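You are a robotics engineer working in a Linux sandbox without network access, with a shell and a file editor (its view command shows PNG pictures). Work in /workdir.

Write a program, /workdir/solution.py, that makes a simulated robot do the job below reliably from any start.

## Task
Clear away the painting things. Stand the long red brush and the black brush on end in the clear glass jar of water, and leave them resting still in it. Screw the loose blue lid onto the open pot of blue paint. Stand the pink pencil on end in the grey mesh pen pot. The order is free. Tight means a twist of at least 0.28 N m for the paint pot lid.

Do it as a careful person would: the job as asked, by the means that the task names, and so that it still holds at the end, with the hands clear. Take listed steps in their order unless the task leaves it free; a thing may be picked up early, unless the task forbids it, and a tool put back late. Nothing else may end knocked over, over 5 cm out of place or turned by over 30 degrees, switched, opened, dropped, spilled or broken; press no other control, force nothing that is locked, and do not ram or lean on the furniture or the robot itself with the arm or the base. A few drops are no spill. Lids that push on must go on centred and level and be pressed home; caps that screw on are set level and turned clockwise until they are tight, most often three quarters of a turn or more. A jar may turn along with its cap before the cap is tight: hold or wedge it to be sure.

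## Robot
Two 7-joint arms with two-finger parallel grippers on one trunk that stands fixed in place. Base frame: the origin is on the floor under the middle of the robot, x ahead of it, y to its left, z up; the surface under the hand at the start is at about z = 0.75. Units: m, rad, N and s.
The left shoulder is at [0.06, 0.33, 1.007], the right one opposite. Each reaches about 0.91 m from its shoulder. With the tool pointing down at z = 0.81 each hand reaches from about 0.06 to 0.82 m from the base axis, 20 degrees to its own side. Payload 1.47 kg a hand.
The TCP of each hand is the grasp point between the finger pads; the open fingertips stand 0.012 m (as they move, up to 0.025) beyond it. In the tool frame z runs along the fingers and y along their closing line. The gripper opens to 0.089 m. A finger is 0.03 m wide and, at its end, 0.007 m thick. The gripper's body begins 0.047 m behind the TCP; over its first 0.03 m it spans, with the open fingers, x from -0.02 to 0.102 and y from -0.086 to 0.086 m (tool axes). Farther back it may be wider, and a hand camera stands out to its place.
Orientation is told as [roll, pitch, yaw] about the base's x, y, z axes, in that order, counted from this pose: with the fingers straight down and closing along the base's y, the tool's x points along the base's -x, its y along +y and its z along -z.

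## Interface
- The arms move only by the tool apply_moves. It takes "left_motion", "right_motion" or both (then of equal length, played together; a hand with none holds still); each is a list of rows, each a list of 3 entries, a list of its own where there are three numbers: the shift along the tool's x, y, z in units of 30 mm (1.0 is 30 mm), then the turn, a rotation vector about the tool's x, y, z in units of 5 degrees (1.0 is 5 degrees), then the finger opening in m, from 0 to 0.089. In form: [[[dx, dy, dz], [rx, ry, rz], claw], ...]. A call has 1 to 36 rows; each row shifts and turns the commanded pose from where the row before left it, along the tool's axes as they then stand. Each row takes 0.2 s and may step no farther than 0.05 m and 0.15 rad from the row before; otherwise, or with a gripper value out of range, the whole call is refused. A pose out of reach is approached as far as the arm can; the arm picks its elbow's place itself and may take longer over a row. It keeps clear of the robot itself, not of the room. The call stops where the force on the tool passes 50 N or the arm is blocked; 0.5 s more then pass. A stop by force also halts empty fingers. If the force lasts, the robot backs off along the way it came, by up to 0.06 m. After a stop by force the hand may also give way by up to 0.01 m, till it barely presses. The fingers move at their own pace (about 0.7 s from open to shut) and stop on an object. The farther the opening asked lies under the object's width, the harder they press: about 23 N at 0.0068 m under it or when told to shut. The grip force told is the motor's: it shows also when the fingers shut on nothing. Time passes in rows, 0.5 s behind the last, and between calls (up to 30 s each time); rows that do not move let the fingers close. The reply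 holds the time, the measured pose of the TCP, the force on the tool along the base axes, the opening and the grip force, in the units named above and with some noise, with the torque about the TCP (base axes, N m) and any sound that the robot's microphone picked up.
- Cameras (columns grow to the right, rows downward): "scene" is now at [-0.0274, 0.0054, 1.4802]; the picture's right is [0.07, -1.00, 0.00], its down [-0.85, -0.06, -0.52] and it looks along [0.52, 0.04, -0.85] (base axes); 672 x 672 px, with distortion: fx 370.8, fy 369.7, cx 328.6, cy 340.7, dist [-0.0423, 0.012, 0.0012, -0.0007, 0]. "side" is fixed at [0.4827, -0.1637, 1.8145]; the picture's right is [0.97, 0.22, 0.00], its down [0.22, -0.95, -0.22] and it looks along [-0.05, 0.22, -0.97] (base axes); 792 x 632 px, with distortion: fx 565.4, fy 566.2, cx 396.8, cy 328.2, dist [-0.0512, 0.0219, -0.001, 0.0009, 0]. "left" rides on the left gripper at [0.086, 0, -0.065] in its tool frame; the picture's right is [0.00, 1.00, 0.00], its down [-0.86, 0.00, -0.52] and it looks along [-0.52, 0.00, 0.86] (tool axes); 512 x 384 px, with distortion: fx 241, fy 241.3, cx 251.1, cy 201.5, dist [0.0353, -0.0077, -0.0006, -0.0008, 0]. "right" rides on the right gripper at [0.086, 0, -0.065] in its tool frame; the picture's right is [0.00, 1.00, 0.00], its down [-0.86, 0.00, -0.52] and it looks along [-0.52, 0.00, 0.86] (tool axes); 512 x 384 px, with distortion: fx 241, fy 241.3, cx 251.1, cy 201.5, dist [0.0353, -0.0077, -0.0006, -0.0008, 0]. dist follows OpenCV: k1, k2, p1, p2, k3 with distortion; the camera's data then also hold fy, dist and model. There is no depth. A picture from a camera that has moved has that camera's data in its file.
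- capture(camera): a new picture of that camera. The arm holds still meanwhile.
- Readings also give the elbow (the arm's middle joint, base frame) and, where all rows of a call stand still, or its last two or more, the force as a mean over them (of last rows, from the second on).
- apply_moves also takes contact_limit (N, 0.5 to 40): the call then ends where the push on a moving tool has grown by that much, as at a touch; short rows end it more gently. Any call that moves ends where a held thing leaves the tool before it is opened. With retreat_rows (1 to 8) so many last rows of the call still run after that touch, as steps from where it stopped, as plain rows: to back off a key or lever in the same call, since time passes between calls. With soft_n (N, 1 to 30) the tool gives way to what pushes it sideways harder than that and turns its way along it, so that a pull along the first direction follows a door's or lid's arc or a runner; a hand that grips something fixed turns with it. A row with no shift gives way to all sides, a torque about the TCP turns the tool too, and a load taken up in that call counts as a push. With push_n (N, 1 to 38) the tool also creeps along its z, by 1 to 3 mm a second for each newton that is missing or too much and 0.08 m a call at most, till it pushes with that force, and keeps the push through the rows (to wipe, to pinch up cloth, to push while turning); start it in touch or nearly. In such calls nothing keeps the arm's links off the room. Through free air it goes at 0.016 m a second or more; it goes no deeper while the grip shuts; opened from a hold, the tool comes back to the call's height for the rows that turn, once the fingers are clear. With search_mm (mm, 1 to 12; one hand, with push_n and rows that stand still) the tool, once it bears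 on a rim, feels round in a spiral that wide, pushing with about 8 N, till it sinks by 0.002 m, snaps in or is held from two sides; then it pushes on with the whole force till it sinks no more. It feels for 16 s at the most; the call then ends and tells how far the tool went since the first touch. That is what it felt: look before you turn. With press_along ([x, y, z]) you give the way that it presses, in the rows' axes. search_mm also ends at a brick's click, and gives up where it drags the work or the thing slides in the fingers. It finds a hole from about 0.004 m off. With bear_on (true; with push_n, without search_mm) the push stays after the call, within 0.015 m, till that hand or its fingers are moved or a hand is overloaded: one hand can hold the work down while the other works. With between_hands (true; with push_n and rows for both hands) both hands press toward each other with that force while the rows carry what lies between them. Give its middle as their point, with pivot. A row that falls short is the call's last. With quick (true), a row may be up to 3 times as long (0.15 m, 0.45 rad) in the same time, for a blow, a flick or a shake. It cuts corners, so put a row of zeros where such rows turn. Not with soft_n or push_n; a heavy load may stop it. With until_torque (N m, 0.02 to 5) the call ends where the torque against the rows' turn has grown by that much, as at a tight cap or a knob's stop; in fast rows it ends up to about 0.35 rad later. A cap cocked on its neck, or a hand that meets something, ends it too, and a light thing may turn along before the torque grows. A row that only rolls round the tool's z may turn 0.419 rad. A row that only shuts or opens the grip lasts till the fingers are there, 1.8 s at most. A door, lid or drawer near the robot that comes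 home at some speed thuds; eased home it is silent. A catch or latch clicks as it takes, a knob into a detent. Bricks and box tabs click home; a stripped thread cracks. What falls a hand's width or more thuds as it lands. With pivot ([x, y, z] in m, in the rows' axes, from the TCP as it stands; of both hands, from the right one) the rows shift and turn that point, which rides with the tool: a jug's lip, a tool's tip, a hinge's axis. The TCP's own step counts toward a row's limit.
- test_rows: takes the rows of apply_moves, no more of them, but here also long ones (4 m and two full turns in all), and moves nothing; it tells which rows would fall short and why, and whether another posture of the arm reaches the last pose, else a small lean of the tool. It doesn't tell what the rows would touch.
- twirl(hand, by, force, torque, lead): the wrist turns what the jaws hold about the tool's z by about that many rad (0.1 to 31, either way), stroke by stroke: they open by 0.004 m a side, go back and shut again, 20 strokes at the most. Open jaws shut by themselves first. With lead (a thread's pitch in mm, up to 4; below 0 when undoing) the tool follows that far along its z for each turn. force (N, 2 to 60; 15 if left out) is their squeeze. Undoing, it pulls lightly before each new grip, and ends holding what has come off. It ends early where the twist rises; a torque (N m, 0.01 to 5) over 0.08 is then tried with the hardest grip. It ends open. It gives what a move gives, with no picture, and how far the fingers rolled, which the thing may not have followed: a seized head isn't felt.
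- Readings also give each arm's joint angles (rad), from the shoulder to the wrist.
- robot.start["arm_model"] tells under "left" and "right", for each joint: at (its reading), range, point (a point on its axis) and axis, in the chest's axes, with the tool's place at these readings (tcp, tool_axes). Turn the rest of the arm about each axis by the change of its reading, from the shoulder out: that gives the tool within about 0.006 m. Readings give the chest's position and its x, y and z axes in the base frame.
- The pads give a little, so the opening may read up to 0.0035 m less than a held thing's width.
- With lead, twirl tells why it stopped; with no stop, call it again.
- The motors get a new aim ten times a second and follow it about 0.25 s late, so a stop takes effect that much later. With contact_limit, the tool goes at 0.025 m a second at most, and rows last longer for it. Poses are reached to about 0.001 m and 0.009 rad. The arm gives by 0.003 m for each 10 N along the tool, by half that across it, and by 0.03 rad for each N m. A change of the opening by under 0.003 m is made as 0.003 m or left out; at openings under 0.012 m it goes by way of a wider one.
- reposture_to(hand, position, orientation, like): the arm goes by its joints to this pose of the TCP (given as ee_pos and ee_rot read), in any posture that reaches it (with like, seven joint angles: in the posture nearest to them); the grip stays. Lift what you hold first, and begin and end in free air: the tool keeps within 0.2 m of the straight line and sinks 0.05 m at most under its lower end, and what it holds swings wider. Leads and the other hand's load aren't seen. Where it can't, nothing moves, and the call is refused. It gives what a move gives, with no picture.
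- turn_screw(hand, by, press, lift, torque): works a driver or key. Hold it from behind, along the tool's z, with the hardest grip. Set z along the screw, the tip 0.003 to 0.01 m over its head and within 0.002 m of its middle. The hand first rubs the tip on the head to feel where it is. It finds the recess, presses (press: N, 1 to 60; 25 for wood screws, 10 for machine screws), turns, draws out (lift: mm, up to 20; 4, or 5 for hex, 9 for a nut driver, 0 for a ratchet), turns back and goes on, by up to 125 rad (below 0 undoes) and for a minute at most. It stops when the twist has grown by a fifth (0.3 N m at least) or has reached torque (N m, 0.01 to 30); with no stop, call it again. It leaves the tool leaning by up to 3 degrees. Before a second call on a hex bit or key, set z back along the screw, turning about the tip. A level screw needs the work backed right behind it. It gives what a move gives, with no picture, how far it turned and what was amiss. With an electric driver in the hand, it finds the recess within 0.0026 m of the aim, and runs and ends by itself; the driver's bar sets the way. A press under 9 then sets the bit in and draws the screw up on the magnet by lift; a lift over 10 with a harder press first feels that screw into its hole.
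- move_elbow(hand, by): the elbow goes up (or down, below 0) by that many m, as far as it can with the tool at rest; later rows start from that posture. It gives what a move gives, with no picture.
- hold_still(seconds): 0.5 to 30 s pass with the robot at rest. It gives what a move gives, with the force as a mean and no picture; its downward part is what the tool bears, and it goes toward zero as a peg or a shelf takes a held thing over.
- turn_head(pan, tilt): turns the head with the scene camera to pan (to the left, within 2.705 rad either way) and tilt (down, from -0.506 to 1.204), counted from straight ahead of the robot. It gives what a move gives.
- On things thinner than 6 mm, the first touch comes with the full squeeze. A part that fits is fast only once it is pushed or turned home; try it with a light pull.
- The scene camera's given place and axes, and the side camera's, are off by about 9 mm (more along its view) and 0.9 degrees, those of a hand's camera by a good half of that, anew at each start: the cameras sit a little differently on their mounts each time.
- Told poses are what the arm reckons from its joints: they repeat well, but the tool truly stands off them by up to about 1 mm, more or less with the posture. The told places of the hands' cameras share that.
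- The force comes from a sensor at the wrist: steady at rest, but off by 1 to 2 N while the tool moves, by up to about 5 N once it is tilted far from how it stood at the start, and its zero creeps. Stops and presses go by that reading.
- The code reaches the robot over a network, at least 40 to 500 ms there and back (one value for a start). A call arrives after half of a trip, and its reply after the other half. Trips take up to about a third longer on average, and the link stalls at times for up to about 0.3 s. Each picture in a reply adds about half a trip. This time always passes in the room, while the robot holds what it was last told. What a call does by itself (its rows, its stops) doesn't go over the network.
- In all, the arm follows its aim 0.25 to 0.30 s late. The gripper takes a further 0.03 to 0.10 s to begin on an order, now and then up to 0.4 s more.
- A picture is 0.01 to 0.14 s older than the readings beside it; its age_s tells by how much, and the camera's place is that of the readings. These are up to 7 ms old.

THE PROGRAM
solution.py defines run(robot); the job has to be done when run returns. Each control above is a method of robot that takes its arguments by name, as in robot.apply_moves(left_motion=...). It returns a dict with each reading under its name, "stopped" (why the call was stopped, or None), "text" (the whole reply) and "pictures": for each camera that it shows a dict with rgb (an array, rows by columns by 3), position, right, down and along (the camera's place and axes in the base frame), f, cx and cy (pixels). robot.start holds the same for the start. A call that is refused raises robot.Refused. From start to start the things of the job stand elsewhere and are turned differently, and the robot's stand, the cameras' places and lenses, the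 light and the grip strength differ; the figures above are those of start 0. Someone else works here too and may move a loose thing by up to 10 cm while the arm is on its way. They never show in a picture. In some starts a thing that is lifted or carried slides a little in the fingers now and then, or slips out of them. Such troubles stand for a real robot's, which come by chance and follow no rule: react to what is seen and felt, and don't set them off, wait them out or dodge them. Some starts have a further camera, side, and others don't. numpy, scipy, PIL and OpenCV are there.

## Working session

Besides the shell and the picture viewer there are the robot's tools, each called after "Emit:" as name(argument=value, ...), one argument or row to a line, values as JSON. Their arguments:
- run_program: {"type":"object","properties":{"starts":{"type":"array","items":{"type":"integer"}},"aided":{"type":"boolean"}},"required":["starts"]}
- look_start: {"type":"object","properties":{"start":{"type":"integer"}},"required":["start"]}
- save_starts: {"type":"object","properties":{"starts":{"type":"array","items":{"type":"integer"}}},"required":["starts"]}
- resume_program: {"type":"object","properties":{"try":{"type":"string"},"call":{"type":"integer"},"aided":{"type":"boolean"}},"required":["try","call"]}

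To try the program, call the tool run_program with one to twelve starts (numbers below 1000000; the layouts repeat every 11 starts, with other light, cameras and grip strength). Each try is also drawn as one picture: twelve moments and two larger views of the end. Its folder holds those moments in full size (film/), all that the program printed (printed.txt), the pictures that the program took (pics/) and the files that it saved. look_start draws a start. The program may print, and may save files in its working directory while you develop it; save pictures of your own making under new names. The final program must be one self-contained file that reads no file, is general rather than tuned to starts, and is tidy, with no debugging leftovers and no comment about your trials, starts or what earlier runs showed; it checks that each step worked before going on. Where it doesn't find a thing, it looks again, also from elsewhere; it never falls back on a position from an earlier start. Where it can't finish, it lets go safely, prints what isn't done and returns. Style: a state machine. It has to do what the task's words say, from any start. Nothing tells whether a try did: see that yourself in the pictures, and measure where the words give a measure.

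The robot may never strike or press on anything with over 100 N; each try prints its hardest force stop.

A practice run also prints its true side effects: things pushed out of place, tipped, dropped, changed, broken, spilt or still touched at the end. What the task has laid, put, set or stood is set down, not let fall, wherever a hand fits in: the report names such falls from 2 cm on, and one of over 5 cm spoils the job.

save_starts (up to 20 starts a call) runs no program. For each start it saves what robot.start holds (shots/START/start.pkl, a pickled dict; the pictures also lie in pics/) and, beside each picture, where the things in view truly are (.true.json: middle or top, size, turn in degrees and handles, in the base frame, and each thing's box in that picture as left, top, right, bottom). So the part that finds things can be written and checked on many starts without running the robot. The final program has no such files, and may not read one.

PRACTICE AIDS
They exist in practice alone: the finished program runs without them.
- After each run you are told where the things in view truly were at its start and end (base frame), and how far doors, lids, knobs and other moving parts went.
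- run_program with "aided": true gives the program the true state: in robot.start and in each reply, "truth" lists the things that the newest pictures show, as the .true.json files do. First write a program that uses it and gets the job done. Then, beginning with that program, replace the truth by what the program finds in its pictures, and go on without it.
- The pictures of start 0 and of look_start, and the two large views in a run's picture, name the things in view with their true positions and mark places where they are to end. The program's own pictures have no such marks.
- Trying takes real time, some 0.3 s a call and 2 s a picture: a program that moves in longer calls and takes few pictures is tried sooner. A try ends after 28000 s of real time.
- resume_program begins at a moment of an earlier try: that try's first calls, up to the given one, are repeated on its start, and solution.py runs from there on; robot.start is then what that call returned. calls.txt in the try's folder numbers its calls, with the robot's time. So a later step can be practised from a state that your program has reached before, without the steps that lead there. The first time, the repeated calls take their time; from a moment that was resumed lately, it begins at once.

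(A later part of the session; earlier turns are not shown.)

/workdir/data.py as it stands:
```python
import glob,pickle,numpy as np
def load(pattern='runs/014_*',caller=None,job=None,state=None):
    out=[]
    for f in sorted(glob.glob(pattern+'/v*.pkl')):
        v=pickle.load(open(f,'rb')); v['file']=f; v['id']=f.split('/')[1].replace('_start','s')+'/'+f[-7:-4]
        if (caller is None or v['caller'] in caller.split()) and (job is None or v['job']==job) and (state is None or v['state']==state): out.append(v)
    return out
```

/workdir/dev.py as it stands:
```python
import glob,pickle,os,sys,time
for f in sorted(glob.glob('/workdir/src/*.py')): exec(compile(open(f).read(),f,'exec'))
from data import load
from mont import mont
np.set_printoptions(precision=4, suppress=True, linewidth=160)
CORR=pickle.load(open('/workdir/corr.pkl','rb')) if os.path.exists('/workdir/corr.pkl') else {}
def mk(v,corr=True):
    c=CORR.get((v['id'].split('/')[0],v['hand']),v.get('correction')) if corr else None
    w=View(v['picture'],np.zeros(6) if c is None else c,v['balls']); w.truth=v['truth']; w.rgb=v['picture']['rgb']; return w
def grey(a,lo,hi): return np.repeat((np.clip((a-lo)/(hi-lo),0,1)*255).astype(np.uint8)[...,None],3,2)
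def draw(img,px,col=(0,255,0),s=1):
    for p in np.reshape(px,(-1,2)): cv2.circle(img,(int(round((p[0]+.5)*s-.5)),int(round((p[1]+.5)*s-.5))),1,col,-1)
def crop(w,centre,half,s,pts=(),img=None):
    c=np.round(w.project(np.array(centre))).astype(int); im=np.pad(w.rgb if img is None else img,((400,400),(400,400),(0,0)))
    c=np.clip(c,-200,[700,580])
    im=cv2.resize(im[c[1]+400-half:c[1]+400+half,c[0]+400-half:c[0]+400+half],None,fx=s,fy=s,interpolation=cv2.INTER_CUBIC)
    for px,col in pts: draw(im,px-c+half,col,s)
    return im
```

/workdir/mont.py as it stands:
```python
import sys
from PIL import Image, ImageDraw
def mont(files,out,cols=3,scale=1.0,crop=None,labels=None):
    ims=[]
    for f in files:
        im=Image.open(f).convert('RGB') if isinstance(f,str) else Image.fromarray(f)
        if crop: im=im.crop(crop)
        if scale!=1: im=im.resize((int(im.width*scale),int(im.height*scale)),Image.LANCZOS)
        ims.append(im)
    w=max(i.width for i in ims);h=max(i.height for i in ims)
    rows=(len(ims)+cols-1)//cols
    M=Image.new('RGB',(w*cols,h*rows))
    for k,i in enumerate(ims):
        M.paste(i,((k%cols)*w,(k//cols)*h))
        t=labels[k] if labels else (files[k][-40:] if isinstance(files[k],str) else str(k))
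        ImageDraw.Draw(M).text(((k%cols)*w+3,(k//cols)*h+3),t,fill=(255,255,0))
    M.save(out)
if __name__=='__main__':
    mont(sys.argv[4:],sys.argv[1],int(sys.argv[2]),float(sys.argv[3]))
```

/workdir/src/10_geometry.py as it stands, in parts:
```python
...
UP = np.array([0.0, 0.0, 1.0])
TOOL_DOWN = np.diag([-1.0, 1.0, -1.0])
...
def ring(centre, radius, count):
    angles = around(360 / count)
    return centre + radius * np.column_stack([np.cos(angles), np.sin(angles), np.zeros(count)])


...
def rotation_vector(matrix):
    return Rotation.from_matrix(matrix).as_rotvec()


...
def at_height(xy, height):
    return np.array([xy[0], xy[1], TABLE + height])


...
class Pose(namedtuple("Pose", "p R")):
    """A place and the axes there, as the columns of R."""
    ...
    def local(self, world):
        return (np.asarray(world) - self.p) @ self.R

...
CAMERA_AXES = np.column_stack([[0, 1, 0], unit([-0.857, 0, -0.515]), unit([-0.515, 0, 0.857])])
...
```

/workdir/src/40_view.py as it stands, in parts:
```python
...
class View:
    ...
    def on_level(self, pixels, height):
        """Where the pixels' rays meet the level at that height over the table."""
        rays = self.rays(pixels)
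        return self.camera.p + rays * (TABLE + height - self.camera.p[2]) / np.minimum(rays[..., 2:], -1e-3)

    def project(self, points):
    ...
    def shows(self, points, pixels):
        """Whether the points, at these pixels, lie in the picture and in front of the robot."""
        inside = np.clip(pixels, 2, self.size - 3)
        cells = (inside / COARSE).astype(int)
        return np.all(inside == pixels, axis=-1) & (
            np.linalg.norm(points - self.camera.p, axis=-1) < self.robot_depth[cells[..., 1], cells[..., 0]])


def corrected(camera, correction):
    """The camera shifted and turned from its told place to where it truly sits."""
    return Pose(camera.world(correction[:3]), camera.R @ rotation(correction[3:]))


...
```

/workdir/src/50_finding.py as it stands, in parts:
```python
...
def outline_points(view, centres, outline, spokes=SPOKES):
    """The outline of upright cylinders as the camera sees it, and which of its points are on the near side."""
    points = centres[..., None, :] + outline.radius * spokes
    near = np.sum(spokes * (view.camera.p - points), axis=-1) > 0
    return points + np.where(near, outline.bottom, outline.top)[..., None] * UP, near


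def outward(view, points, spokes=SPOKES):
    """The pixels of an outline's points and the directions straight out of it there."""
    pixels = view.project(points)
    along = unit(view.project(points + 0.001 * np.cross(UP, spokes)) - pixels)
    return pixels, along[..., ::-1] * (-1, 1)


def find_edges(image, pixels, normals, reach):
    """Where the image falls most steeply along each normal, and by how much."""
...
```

View /workdir/v/a.png

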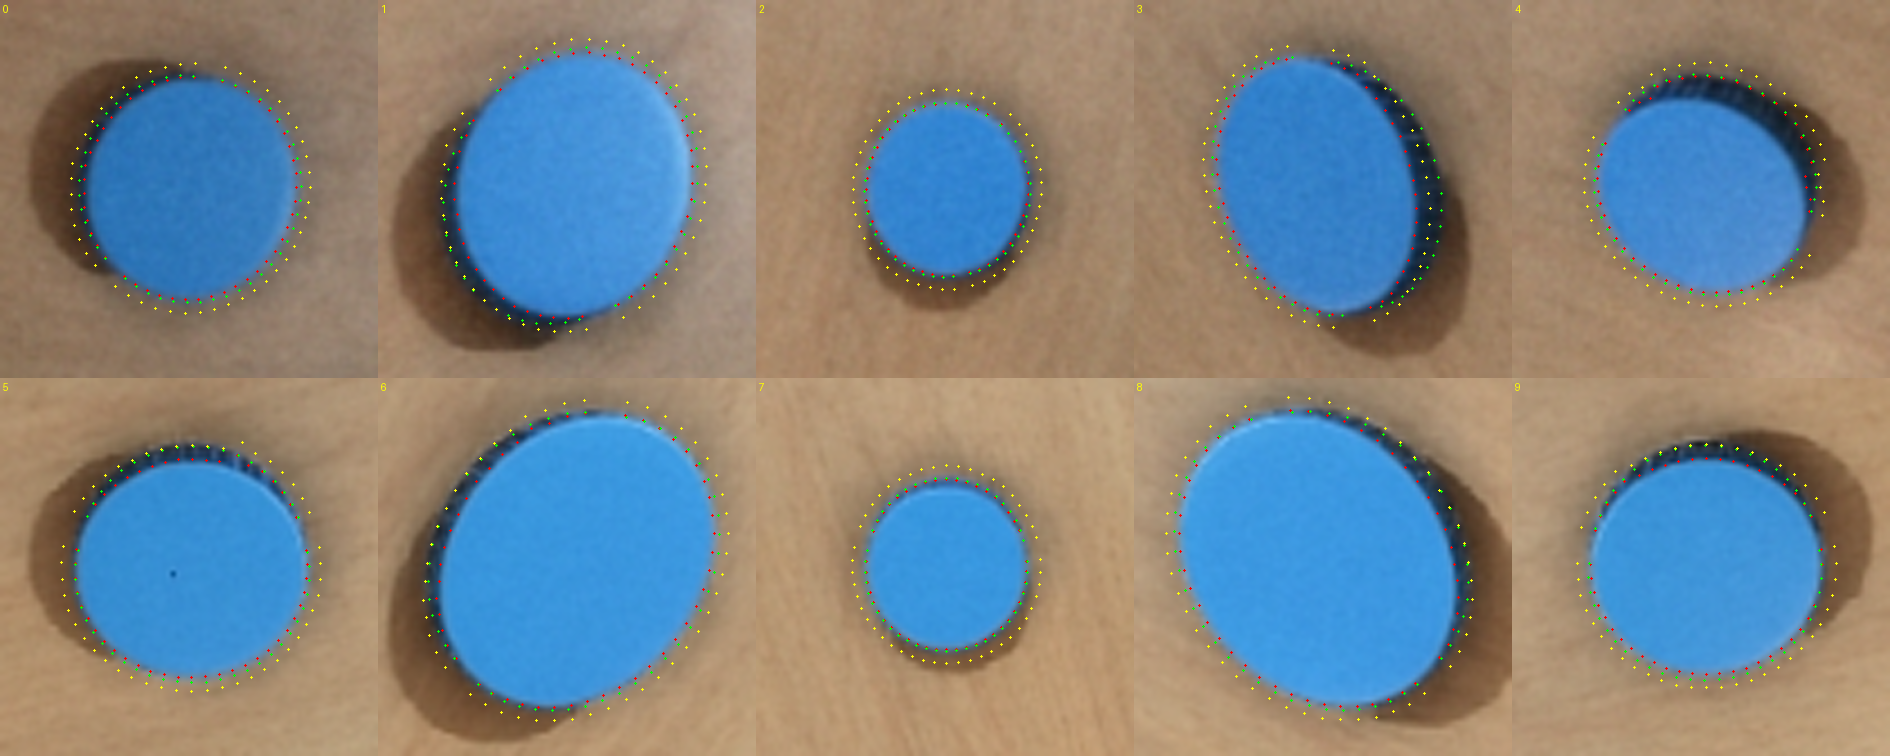

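```bash
cd /workdir; cat > v/m1.py <<'E'
import sys; sys.path.insert(0,'/workdir')
from dev import *
V=load('runs/01[24]_*',caller='calibrate')
from collections import defaultdict
G=defaultdict(list)
for v in V: G[v['id'].split('/')[0],v['hand']].append(v)
def blob(w,c):
    m=(w.cool>1.3).astype(np.uint8); n,l,st,ce=cv2.connectedComponentsWithStats(m)
    px=w.project(c); k=[i for i in range(1,n) if st[i,4]>300]; return min((ce[i] for i in k),key=lambda q:np.linalg.norm(q-px))
K=float(sys.argv[1]); GAM=float(sys.argv[2])
data=[]
for key,vs in G.items():
    W=[mk(v,False) for v in vs]; T=np.array(vs[0]['truth']['lid']['centre'])+UP*.006
    E=[]
    for w in W:
        c=w.on_level(blob(w,T),0.006)+UP*.006
        col=cv2.GaussianBlur((w.rgb.astype(np.float32)/255)**GAM*255,(0,0),.6); f=K*col[...,2]-col[...,0]
        for reach in (4,2,2):
            P,near=outline_points(w,c,LID_OUTLINE); px,n=outward(w,P); e,s=find_edges(f,px,n,reach)
            off=P-c
            r=least_squares(lambda c:np.sum((w.project(c+off)-e)*n,1),c,loss='soft_l1',f_scale=.3,x_scale=.001); c=r.x
        E.append((near,e,n,c,r.fun.std(),np.median(s)))
    data.append((key,W,E,T))
def solve(W,E,T,sh):
    def res(x):
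        R=[]
        for w,(near,e,n,*_) in zip(W,E):
            w.camera=corrected(w.told,x[:6]); P=at_height(x[6:8],.012)+np.where(near,sh[1],sh[0])[:,None]*SPOKES+np.where(near,sh[3],sh[2])[:,None]*UP
            R.append(np.sum((w.project(P)-e)*n,1)+x[8])
        return np.concatenate(R+[x[:3]/.01,x[3:6]/.02,x[8:]*5])
    return least_squares(res,np.r_[np.zeros(6),T[:2],0],x_scale=[.001]*3+[.005]*3+[.001,.001,.1],loss='soft_l1',f_scale=.5)
sh0=np.array([.0238,.0238,-.0005,-.012])
if len(sys.argv)>3:
    r=least_squares(lambda s:np.concatenate([solve(*d[1:],sh0+s*.001).fun for d in data[::2]]),np.zeros(4),diff_step=.05,loss='soft_l1',f_scale=.5,max_nfev=5,x0=None) if 0 else None
    s=np.zeros(4); F=lambda s:np.concatenate([solve(*d[1:],sh0+s*.001).fun for d in data])
    for it in range(2):
        f0=F(s); J=np.array([(F(s+.1*np.eye(4)[i])-f0)/.1 for i in range(4)]).T; s=s-np.linalg.lstsq(J,f0,rcond=None)[0]; print(sh0+s*.001,f0.std())
    sh0=sh0+s*.001
out={};A=[]
for key,W,E,T in data:
    r=solve(W,E,T,sh0); out[key]=r.x[:6]; A.append(np.r_[r.x[:3]*1e3,np.degrees(r.x[3:6]),(r.x[6:8]-T[:2])*1e3,r.x[8],r.fun[:-7].std()])
    if len(sys.argv)>4: print(key,np.round(A[-1],2),np.round([e[4] for e in E],2),int(E[0][5]))
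print('mean',np.mean(A,0)); print('std',np.std(A,0))
pickle.dump(out,open('corr.pkl','wb'))
E
python3 v/m1.py .33 1 f; python3 v/m1.py .15 2.2 f;  python3 v/m1.py .45 1 f v
```

```text
[ 0.0239  0.0239  0.0005 -0.0087] 0.3345768216254378
[ 0.0239  0.0239  0.0005 -0.0087] 0.2950635317993156
mean [ 0.5285  1.0466  0.2346 -0.0574  0.0867 -0.0623 -0.1904 -0.3809  0.0476  0.2865]
std [3.6275 3.5553 5.7278 0.2585 0.4106 0.325  0.5644 0.8322 0.0608 0.0561]
[ 0.0236  0.0235  0.0059 -0.0057] 0.7930684747759263
[ 0.0236  0.0235  0.0041 -0.0075] 0.7853775632150526
mean [ 0.1949  2.6466 -2.5    -0.0726  0.1489  0.0354 -0.2663 -0.6107  0.2962  0.7583]
std [3.5402 3.4874 5.6348 0.2802 0.3876 0.355  0.6023 0.9668 0.1095 0.19  ]
[ 0.0238  0.0237  0.0009 -0.0087] 0.3145911030009938
[ 0.0238  0.0237  0.0007 -0.0088] 0.26727367054033213
('012s2', 'left') [ 0.25 -3.92 -1.45 -0.23 -0.44 -0.32 -0.34  0.04  0.02  0.25] [0.22 0.24 0.23 0.39 0.3 ] 89
('012s2', 'right') [ 0.21  1.08 -6.4   0.14  0.41  0.15  0.11 -0.72 -0.06  0.22] [0.23 0.25 0.18 0.37 0.32] 98
('012s7', 'left') [ 2.87  4.29  0.54 -0.2   0.12 -0.33 -0.2   1.02  0.01  0.26] [0.31 0.28 0.24 0.27 0.32] 104
('012s7', 'right') [ 0.54  7.93 -0.02 -0.21  0.96 -0.53 -1.15 -0.08  0.01  0.24] [0.31 0.29 0.16 0.33 0.25] 114
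('014s11', 'left') [-2.31 -0.55 11.59 -0.13  0.    0.29  0.55 -0.33 -0.    0.26] [0.2  0.23 0.21 0.42 0.37] 92
('014s11', 'right') [ 0.54  6.17  1.35 -0.44  0.06  0.34  0.49 -0.44  0.07  0.22] [0.22 0.26 0.15 0.21 0.2 ] 91
('014s12', 'left') [-1.72  5.7   0.73  0.   -0.05 -0.21 -0.32 -0.16  0.02  0.16] [0.15 0.18 0.19 0.25 0.23] 100
('014s12', 'right') [-0.77 -0.54 -1.24 -0.43  0.22 -0.19 -0.08  0.62  0.1   0.26] [0.18 0.19 0.12 0.5  0.28] 112
('014s14', 'left') [ 1.12 -1.51  3.22 -0.26 -0.08 -0.25 -0.43 -0.8   0.06  0.21] [0.21 0.22 0.19 0.23 0.27] 100
('014s14', 'right') [ 1.14  3.42  5.8   0.55 -0.33 -0.24  1.47 -1.13  0.08  0.35] [0.18 0.25 0.21 0.48 0.44] 114
('014s15', 'left') [-0.93  2.87  3.12  0.02 -0.37  0.37 -0.86 -0.8   0.01  0.28] [0.25 0.25 0.19 0.31 0.36] 89
('014s15', 'right') [ 0.48  0.5  -1.2   0.12 -0.13  0.07 -0.16 -0.22 -0.05  0.35] [0.25 0.29 0.31 0.49 0.38] 86
('014s16', 'left') [-7.12  0.28 -4.26  0.16  0.74  0.56 -0.49  0.36  0.07  0.27] [0.18 0.2  0.16 0.36 0.22] 81
('014s16', 'right') [-5.84  6.01  9.4  -0.48  1.1   0.54  0.11 -3.61  0.07  0.36] [0.22 0.34 0.16 0.21 0.22] 106
('014s17', 'left') [ 5.08  0.63  4.59 -0.05 -0.28  0.01 -0.38  0.43  0.08  0.21] [0.25 0.21 0.17 0.35 0.23] 96
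('014s17', 'right') [ -1.06   1.77 -11.5   -0.51   0.17   0.42  -0.18  -0.46   0.08   0.36] [0.22 0.24 0.23 0.51 0.4 ] 93
('014s18', 'left') [ 6.43 -3.89  0.14 -0.1   0.21  0.13 -0.64 -0.58  0.08  0.18] [0.19 0.2  0.19 0.23 0.21] 110
('014s18', 'right') [-0.02 -2.85 -3.62 -0.06 -0.36 -0.39  0.37 -0.57  0.02  0.22] [0.23 0.25 0.14 0.37 0.26] 99
('014s19', 'left') [ 4.17  1.66  2.49  0.28  0.14  0.09  0.66 -0.66  0.04  0.2 ] [0.22 0.2  0.16 0.21 0.2 ] 111
('014s19', 'right') [-5.2  -0.71  5.3   0.05 -0.02 -0.33 -0.2   0.05  0.04  0.31] [0.18 0.41 0.18 0.21 0.15] 122
('014s20', 'left') [ 8.49  2.83 -9.99 -0.05  0.49 -0.23  0.29  0.38  0.02  0.17] [0.13 0.18 0.17 0.23 0.24] 112
('014s20', 'right') [ 0.22 -5.32  0.9   0.22  0.22 -0.69 -0.83 -0.7   0.19  0.3 ] [0.2  0.32 0.17 0.16 0.17] 114
('014s21', 'left') [ 4.84 -3.7   4.28  0.29 -0.47 -0.26 -0.71 -0.43 -0.06  0.24] [0.22 0.21 0.28 0.27 0.33] 100
('014s21', 'right') [ -2.49   4.79 -10.92   0.03   0.49   0.    -0.02  -0.64   0.1    0.28] [0.21 0.28 0.18 0.22 0.35] 98
mean [ 0.3717  1.1223  0.118  -0.0534  0.1172 -0.0427 -0.1218 -0.3935  0.0415  0.2569]
std [3.6375 3.5372 5.7083 0.2599 0.4141 0.3339 0.5638 0.8441 0.0565 0.0569]
```

```bash
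cd /workdir; cat >> v/m1.py <<'E'
for key,W,E,T in data:
    if key in [('014s16','right'),('014s14','right'),('014s17','right'),('014s16','left')]:
        r=solve(W,E,T,sh0); print(key,T)
        for w,v,(near,e,n,*_) in zip(W,G[key],E):
            sh=sh0; off=np.where(near,sh[1],sh[0])[:,None]*SPOKES+np.where(near,sh[3],sh[2])[:,None]*UP
            c=least_squares(lambda c:np.sum((w.project(c+off)-e)*n,1),T,x_scale=.001).x
            c2=least_squares(lambda c:np.sum((w.project(at_height(c,.012)+off)-e)*n,1),T[:2],x_scale=.001).x
            a=v['arms'][key[1]]
            print(v['truth']['lid']['centre'],(c-T)*1e3,(c2-T[:2])*1e3,'age',v['picture']['age_s'],a['p'],a['R'][:,2],Pose(a['p'],a['R']).local(w.told.p))
E
python3 v/m1.py .45 1 f | tail -24
```

```text
('014s14', 'right') [0.5   0.15  0.762]
[0.5, 0.15, 0.756] [ 1.5402 -0.6321  0.9275] [ 1.4531 -0.9627] age 0.134 [0.4998 0.1501 0.905 ] [-0.0015 -0.0017 -1.    ] [ 0.0861  0.0004 -0.0649]
[0.5, 0.15, 0.756] [ 1.4656 -0.9891  0.9949] [ 1.5588 -1.3299] age 0.115 [0.4175 0.1826 0.9057] [ 0.0019 -0.0012 -1.    ] [ 0.0865  0.0001 -0.065 ]
[0.5, 0.15, 0.756] [ 1.9143 -1.1106  2.3261] [ 1.3834 -0.9603] age 0.119 [0.5004 0.1497 1.0192] [-0.0014  0.0024 -1.    ] [ 0.0863  0.0002 -0.0653]
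[0.5, 0.15, 0.756] [ 1.5243 -0.8378 -0.3898] [ 1.4223 -0.9363] age 0.109 [0.4122 0.1624 0.9051] [ 0.001  -0.0017 -1.    ] [ 0.0864 -0.0003 -0.0646]
[0.5, 0.15, 0.756] [ 1.4398 -1.834   0.9572] [ 1.5389 -1.5052] age 0.123 [0.5001 0.1508 0.9052] [-0.0037 -0.0021 -1.    ] [ 0.0869 -0.0008 -0.0649]
('014s16', 'left') [0.5   0.2   0.762]
[0.5, 0.2, 0.756] [-0.1241  0.8459  1.5503] [-0.6185  0.5018] age 0.127 [0.4996 0.2003 0.9052] [ 0.001  -0.0017 -1.    ] [ 0.0858 -0.0004 -0.0658]
[0.5, 0.2, 0.756] [-0.2397  0.435   0.791 ] [-0.4077  0.1819] age 0.119 [0.4645 0.2823 0.9052] [ 0.0039 -0.001  -1.    ] [ 0.0855  0.0002 -0.0652]
[0.5, 0.2, 0.756] [0.0229 0.0674 1.8197] [-0.2414  0.4589] age 0.112 [0.4999 0.1996 1.0196] [ 0.0037 -0.0025 -1.    ] [ 0.0861  0.0005 -0.0662]
[0.5, 0.2, 0.756] [-0.2445  0.5939 -1.1411] [-0.6108  0.5408] age 0.114 [0.447  0.2715 0.9055] [-0.0039  0.001  -1.    ] [ 0.0862  0.0008 -0.0655]
[0.5, 0.2, 0.756] [-0.6485  0.0417  0.7125] [-0.4175  0.1996] age 0.108 [0.4998 0.1996 0.9049] [-0.005   0.0006 -1.    ] [ 0.0868  0.0009 -0.0652]
('014s16', 'right') [0.5   0.2   0.762]
[0.5, 0.2, 0.756] [ 0.0635 -3.6202 -0.2248] [-0.0063 -3.6045] age 0.115 [0.4656 0.1587 0.9155] [ 0.201   0.2365 -0.9506] [ 0.0858  0.0004 -0.0652]
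[0.5, 0.2, 0.756] [-0.5036 -3.766   2.206 ] [ 0.5262 -3.745 ] age 0.118 [0.3772 0.1455 0.9079] [ 0.1956  0.236  -0.9519] [ 0.0861  0.0002 -0.0653]
[0.5, 0.2, 0.756] [-0.0018 -3.1616  0.4486] [-0.0056 -3.0878] age 0.11 [0.4466 0.136  1.0068] [ 0.1957  0.2397 -0.9509] [ 0.0865  0.     -0.0653]
[0.5, 0.2, 0.756] [-0.251  -3.6697  0.1028] [-0.22   -3.6143] age 0.133 [0.3801 0.1219 0.9171] [ 0.1963  0.2373 -0.9514] [ 0.0868  0.0001 -0.0648]
[0.5, 0.2, 0.756] [ 0.2244 -4.3658  0.995 ] [ 0.3214 -3.7911] age 0.122 [0.4661 0.1589 0.916 ] [ 0.196   0.2411 -0.9505] [ 0.0871  0.0004 -0.0646]
('014s17', 'right') [0.55  0.1   0.762]
[0.55, 0.1, 0.756] [-0.0537  0.1149  1.2404] [-0.2913 -0.3047] age 0.106 [0.5506 0.0999 0.9054] [-0.0007  0.0027 -1.    ] [ 0.0858 -0.0005 -0.0648]
[0.55, 0.1, 0.756] [ 0.0237 -0.207   1.3273] [-0.0413 -0.6746] age 0.084 [0.4798 0.1528 0.905 ] [-0.0019 -0.0046 -1.    ] [ 0.0855  0.     -0.0646]
[0.55, 0.1, 0.756] [ 0.6876 -0.7025  3.4599] [-0.0971 -0.2671] age 0.106 [0.5505 0.1004 1.0201] [ 0.0026 -0.0015 -1.    ] [ 0.0861  0.0004 -0.0652]
[0.55, 0.1, 0.756] [ 0.0481  0.0304 -1.2145] [-0.2828 -0.2315] age 0.083 [0.4685 0.1343 0.9052] [ 0.0068  0.0018 -1.    ] [ 0.0861  0.0005 -0.065 ]
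[0.55, 0.1, 0.756] [-0.1552 -0.9069  0.6033] [-0.0392 -0.7019] age 0.105 [0.5501 0.0996 0.9048] [-0.0027 -0.0007 -1.    ] [ 0.087   0.0002 -0.065 ]
```

```bash
cd /workdir; cat > v/m2.py <<'E'
import sys; sys.path.insert(0,'/workdir')
from dev import *
from collections import defaultdict
V=load('runs/014_*'); D=defaultdict(list)
for v in V:
    p=v['picture']; a=v['arms'][v['hand']]; T=Pose(a['p'],a['R']); ax=np.column_stack([p['right'],p['down'],p['along']])
    D[v['caller']].append(np.r_[T.local(p['position'])*1e3,rotation_vector(CAMERA_AXES.T@T.R.T@ax)*1e3])
for k,d in D.items(): print('%12s'%k,len(d),np.round(np.mean(d,0),2),np.round(np.std(d,0),2))
for i in range(3):
    s=pickle.load(open(f'shots/{i}/start.pkl','rb')); p=s['pictures']['left']; T=Pose(np.array(s['left_ee_pos']),Rotation.from_euler('xyz',s['left_ee_rot']).as_matrix()@TOOL_DOWN); print(T.local(p['position']),s['left_ee_rot'],p['position'],p['along'])
C=[v for v in V if v['caller']=='check'][:8]
for v in C: print(v['id'],v['picture']['position'],v['picture']['along'],v['arms'][v['hand']]['p'],v['arms'][v['hand']]['R'][:,2])
E
python3 v/m2.py
```

```text
   look_down 120 [ 86.62   0.14 -65.2   -2.55   0.16  -0.23] [0.46 0.49 0.46 1.79 1.84 1.44]
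   calibrate 100 [ 86.37   0.01 -65.21  -2.31   0.24  -0.4 ] [0.46 0.51 0.37 1.13 1.32 1.42]
   reach_for 53 [ 86.34   0.05 -65.26  -1.73   0.09  -0.62] [0.39 0.58 0.5  1.6  1.59 2.  ]
        seat 13 [ 86.07   0.25 -65.56  -2.69  -0.44   0.36] [0.45 0.38 0.38 0.97 1.29 1.25]
  _is_seated 13 [ 85.93   0.19 -65.43  -2.6    0.19   0.31] [0.43 0.41 0.19 1.01 1.01 1.39]
  _check_lid 20 [ 86.31  -0.21 -65.24  -2.23   0.    -0.09] [0.49 0.42 0.27 1.16 1.17 0.99]
     tighten 20 [ 86.13  -0.16 -65.11  -2.3   -0.22   0.34] [0.43 0.51 0.27 0.98 1.51 0.52]
       _pick 33 [ 86.33  -0.07 -65.39  -1.98  -0.31   0.02] [0.44 0.57 0.44 1.46 1.38 1.22]
 look_across 29 [ 86.46   0.26 -65.19  -2.13   0.04   0.44] [0.55 0.67 0.49 1.57 1.39 1.  ]
     _insert 28 [ 86.48   0.12 -65.06  -2.35   0.05   0.41] [0.46 0.59 0.43 1.15 1.35 1.06]
       check 56 [ 86.47   0.13 -65.07  -2.38   0.05   0.4 ] [0.45 0.59 0.43 1.11 1.37 0.99]
    lay_down 1 [ 86.7   -0.07 -64.8   -3.17  -1.58   0.89] [0. 0. 0. 0. 0. 0.]
    _line_up 3 [ 86.87   0.05 -64.97  -2.37   0.91  -1.53] [0.33 0.53 0.32 0.93 0.65 1.5 ]
[ 0.0856  0.     -0.0654] [0.002, 0.003, 0.0] [0.327  0.2094 1.1586] [ 0.5134 -0.0003 -0.8582]
[ 0.0863 -0.0005 -0.0656] [0.002, 0.0, 0.002] [0.271  0.1603 1.1765] [ 0.5169  0.0018 -0.8561]
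[ 0.0868  0.0002 -0.0655] [0.0, 0.0, 0.0] [0.2892 0.1088 1.1684] [ 0.5169 -0.0002 -0.8561]
014s11/029 [ 0.7531 -0.0826  1.0458] [-0.6401 -0.4623 -0.6136] [ 0.6631 -0.0975  0.987 ] [-0.2193 -0.7943 -0.5666]
014s11/030 [ 0.7531 -0.0826  1.0458] [-0.6401 -0.4623 -0.6136] [ 0.6631 -0.0975  0.987 ] [-0.2193 -0.7943 -0.5666]
014s11/042 [0.5795 0.2438 0.9931] [-0.6409 -0.4634 -0.612 ] [0.4898 0.229  0.9343] [-0.222  -0.7965 -0.5624]
014s11/043 [0.5795 0.2438 0.9931] [-0.6409 -0.4634 -0.612 ] [0.4898 0.229  0.9343] [-0.222  -0.7965 -0.5624]
014s11/048 [0.2497 0.1563 0.9912] [ 0.8306 -0.2259 -0.5091] [0.3525 0.1281 0.9749] [ 0.4578 -0.1233 -0.8804]
014s11/049 [0.2497 0.1563 0.9912] [ 0.8306 -0.2258 -0.5091] [0.3525 0.1281 0.9749] [ 0.4578 -0.1233 -0.8804]
014s12/029 [ 0.376  -0.1712  1.0032] [ 0.784  -0.081  -0.6155] [ 0.4612 -0.1388  0.9441] [ 0.5886 -0.5806 -0.5626]
014s12/030 [ 0.376  -0.1712  1.0032] [ 0.784  -0.081  -0.6154] [ 0.4612 -0.1388  0.9441] [ 0.5886 -0.5806 -0.5626]
```

```bash
cd /workdir; cat > v/m2.py <<'E'
import sys; sys.path.insert(0,'/workdir')
from dev import *
V=load('runs/01[24]_*',caller='seat reach_for calibrate look_down')
D=[]
for v in V:
    if v['state'] not in('seat_lid','take_lid','calibrate','survey') or 'pot' not in v['truth'] or int(v['id'][-3:])>24: continue
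    w=mk(v); T=np.array(v['truth']['pot']['centre']); c=at_height(T,.040)
    px=w.project(c)
    if (px<60).any() or (px>w.size-60).any() or not w.shows(c[None],px[None])[0]: continue
    col=cv2.GaussianBlur(w.rgb.astype(np.float32),(0,0),.6); f=.45*col[...,2]-col[...,0]
    o=Outline(.0255,0,0)
    for reach in (3,2):
        P,near=outline_points(w,c,o); px,n=outward(w,P); e,s=find_edges(f,px,n,reach); ok=~near&(s>25)&w.shows(P,px)
        if ok.sum()<12: break
        off=P-c
        r=least_squares(lambda c:np.sum((w.project(c+off)-e)*n,1)[ok],c,loss='soft_l1',f_scale=.3,x_scale=.001); c=r.x
    else: D.append((v,w,T,e[ok],n[ok],SPOKES[ok]))
print(len(D))
def res(x): return np.concatenate([np.sum((w.project(at_height(T,x[1])+x[0]*S)-e)*n,1)*np.linalg.norm(w.camera.p-T)/.24+x[2]*np.linalg.norm(w.camera.p-T)/.24 for v,w,T,e,n,S in D])
r=least_squares(res,[.0255,.04,0],x_scale=[.001,.001,.1],loss='soft_l1',f_scale=.5); print(r.x,r.fun.std())
r=least_squares(lambda x:res([*x,0]),[.0255,.04],x_scale=[.001,.001],loss='soft_l1',f_scale=.5); print(r.x,r.fun.std()); R,Z=r.x
ims=[]
for v,w,T,e,n,S in D:
    if v['caller']=='seat':
        q=least_squares(lambda c:np.sum((w.project(at_height(c,Z)+R*S)-e)*n,1),T[:2],x_scale=.001,loss='soft_l1',f_scale=.3)
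        q2=least_squares(lambda c:np.sum((w.project(c+R*S)-e)*n,1),at_height(T,Z),x_scale=.001,loss='soft_l1',f_scale=.3)
        Rt=v['arms'][v['hand']]['R']
        print(v['id'],v['hand'],np.round(np.r_[q.x-T[:2],0]@Rt*1e3,1)[:2],np.round((q2.x-at_height(T,Z))@Rt*1e3,1),len(e),'%.2f %.2f'%(q.fun.std(),q2.fun.std()))
        c=q.x; ims.append(crop(w,at_height(c,Z),50,4,[(e,(255,0,0)),(w.project(ring(at_height(c,Z),R,48)),(0,255,0)),(w.project(ring(at_height(c,Z),.021,48)),(255,255,0)),(w.project(ring(at_height(c,.05),.0185,48)),(255,0,255))]))
mont(ims[::2],'v/a.png',5)
E
python3 v/m2.py
```

```text
97
[0.0236 0.0401 0.2814] 1.30330117342227
[0.0239 0.0401] 1.3021056152067003
012s2/017 left [0.3 0.1] [-0.1  0.2  0.5] 22 0.16 0.15
012s7/017 left [ 0.9 -0.8] [ 0.1 -0.8  1. ] 17 0.18 0.12
012s7/019 left [ 0.6 -0.7] [-0.2 -0.8  1. ] 17 0.17 0.11
012s7/021 left [ 0.4 -0.7] [-0.2 -0.7  0.7] 17 0.19 0.17
014s11/017 left [0.6 0.9] [-0.2  0.9  0.9] 21 0.20 0.14
014s11/019 left [0.1 0.6] [-0.6  0.6  0.9] 21 0.20 0.16
014s12/017 left [-0.2  0.2] [-0.4  0.2  0.2] 18 0.20 0.19
014s12/019 left [-0.4 -0.3] [-0.7 -0.3  0.4] 18 0.17 0.15
014s14/017 left [-0.4  0.6] [-1.1  0.6  0.8] 19 0.15 0.12
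014s14/019 left [-1.   0.9] [-0.7  0.9 -0.3] 20 0.13 0.13
014s15/017 left [-1.2  0.2] [-0.7  0.2 -0.5] 18 0.19 0.18
014s16/017 left [ 0.3 -0.7] [-0.1 -0.6  0.5] 20 0.13 0.12
014s17/017 left [ 0.1 -0.1] [ 0.3 -0.1 -0.2] 20 0.17 0.16
014s18/017 left [-0.   0.8] [-0.6  0.7  0.6] 16 0.16 0.14
014s19/017 left [0.8 0.8] [0.3 0.8 0.6] 17 0.12 0.10
014s20/017 left [ 0.8 -0.6] [ 1.  -0.6 -0.3] 17 0.11 0.11
014s21/017 left [0.  1.1] [-0.9  1.1  1. ] 20 0.19 0.12
```

View /workdir/v/a.png

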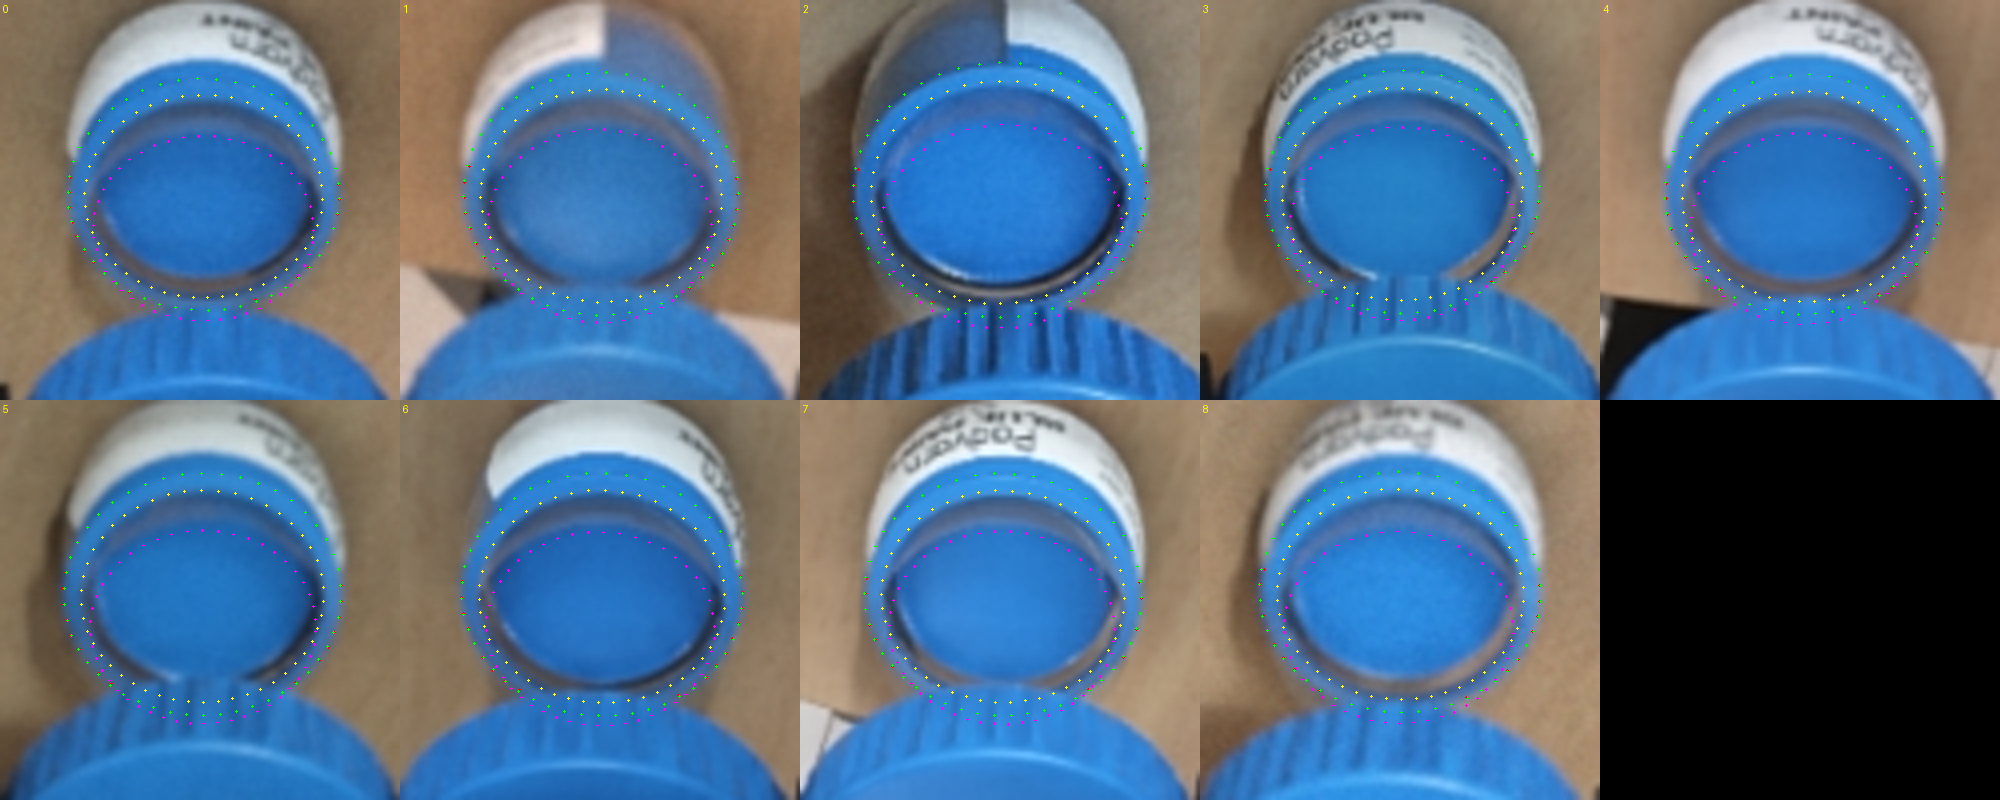

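```bash
cd /workdir; cat > v/m2.py <<'E'
import sys; sys.path.insert(0,'/workdir')
from dev import *
import random; random.seed(1)
V=load('runs/01[24]_*',caller='look_down look_across')
random.shuffle(V); name=sys.argv[1]
ims=[]; cnt={'look_down':0,'look_across':0}
for v in V:
    if name not in v['truth'] or cnt[v['caller']]>=6: continue
    w=mk(v); T=np.array(v['truth'][name]['centre']); c=at_height(T,.040)
    px=w.project(c)
    if (px<60).any() or (px>w.size-60).any() or not w.shows(c[None],px[None])[0]: continue
    cnt[v['caller']]+=1
    pts=[(w.project(ring(at_height(T,z),r,24)),col) for z,r,col in ([(.004,.031,(255,0,0)),(.04,.031,(0,255,0)),(.088,.03,(255,255,0))] if name=='jar' else [(.003,.04,(255,0,0)),(.098,.04,(255,255,0))])]
    ims+=[crop(w,c,55,2.8),crop(w,c,55,2.8,pts,np.dstack([grey(w.cool,-.2,.9)[...,0]]*3)),crop(w,c,55,2.8,[],grey(-w.rosy+.15*w.cool,-.1,.25) if name=='jar' else grey(w.light,-1,.5))]
mont(ims,'v/a.png',6)
E
python3 v/m2.py jar; cp v/a.png v/b.png; python3 v/m2.py 'pen pot'
```

```text
(no output)
```

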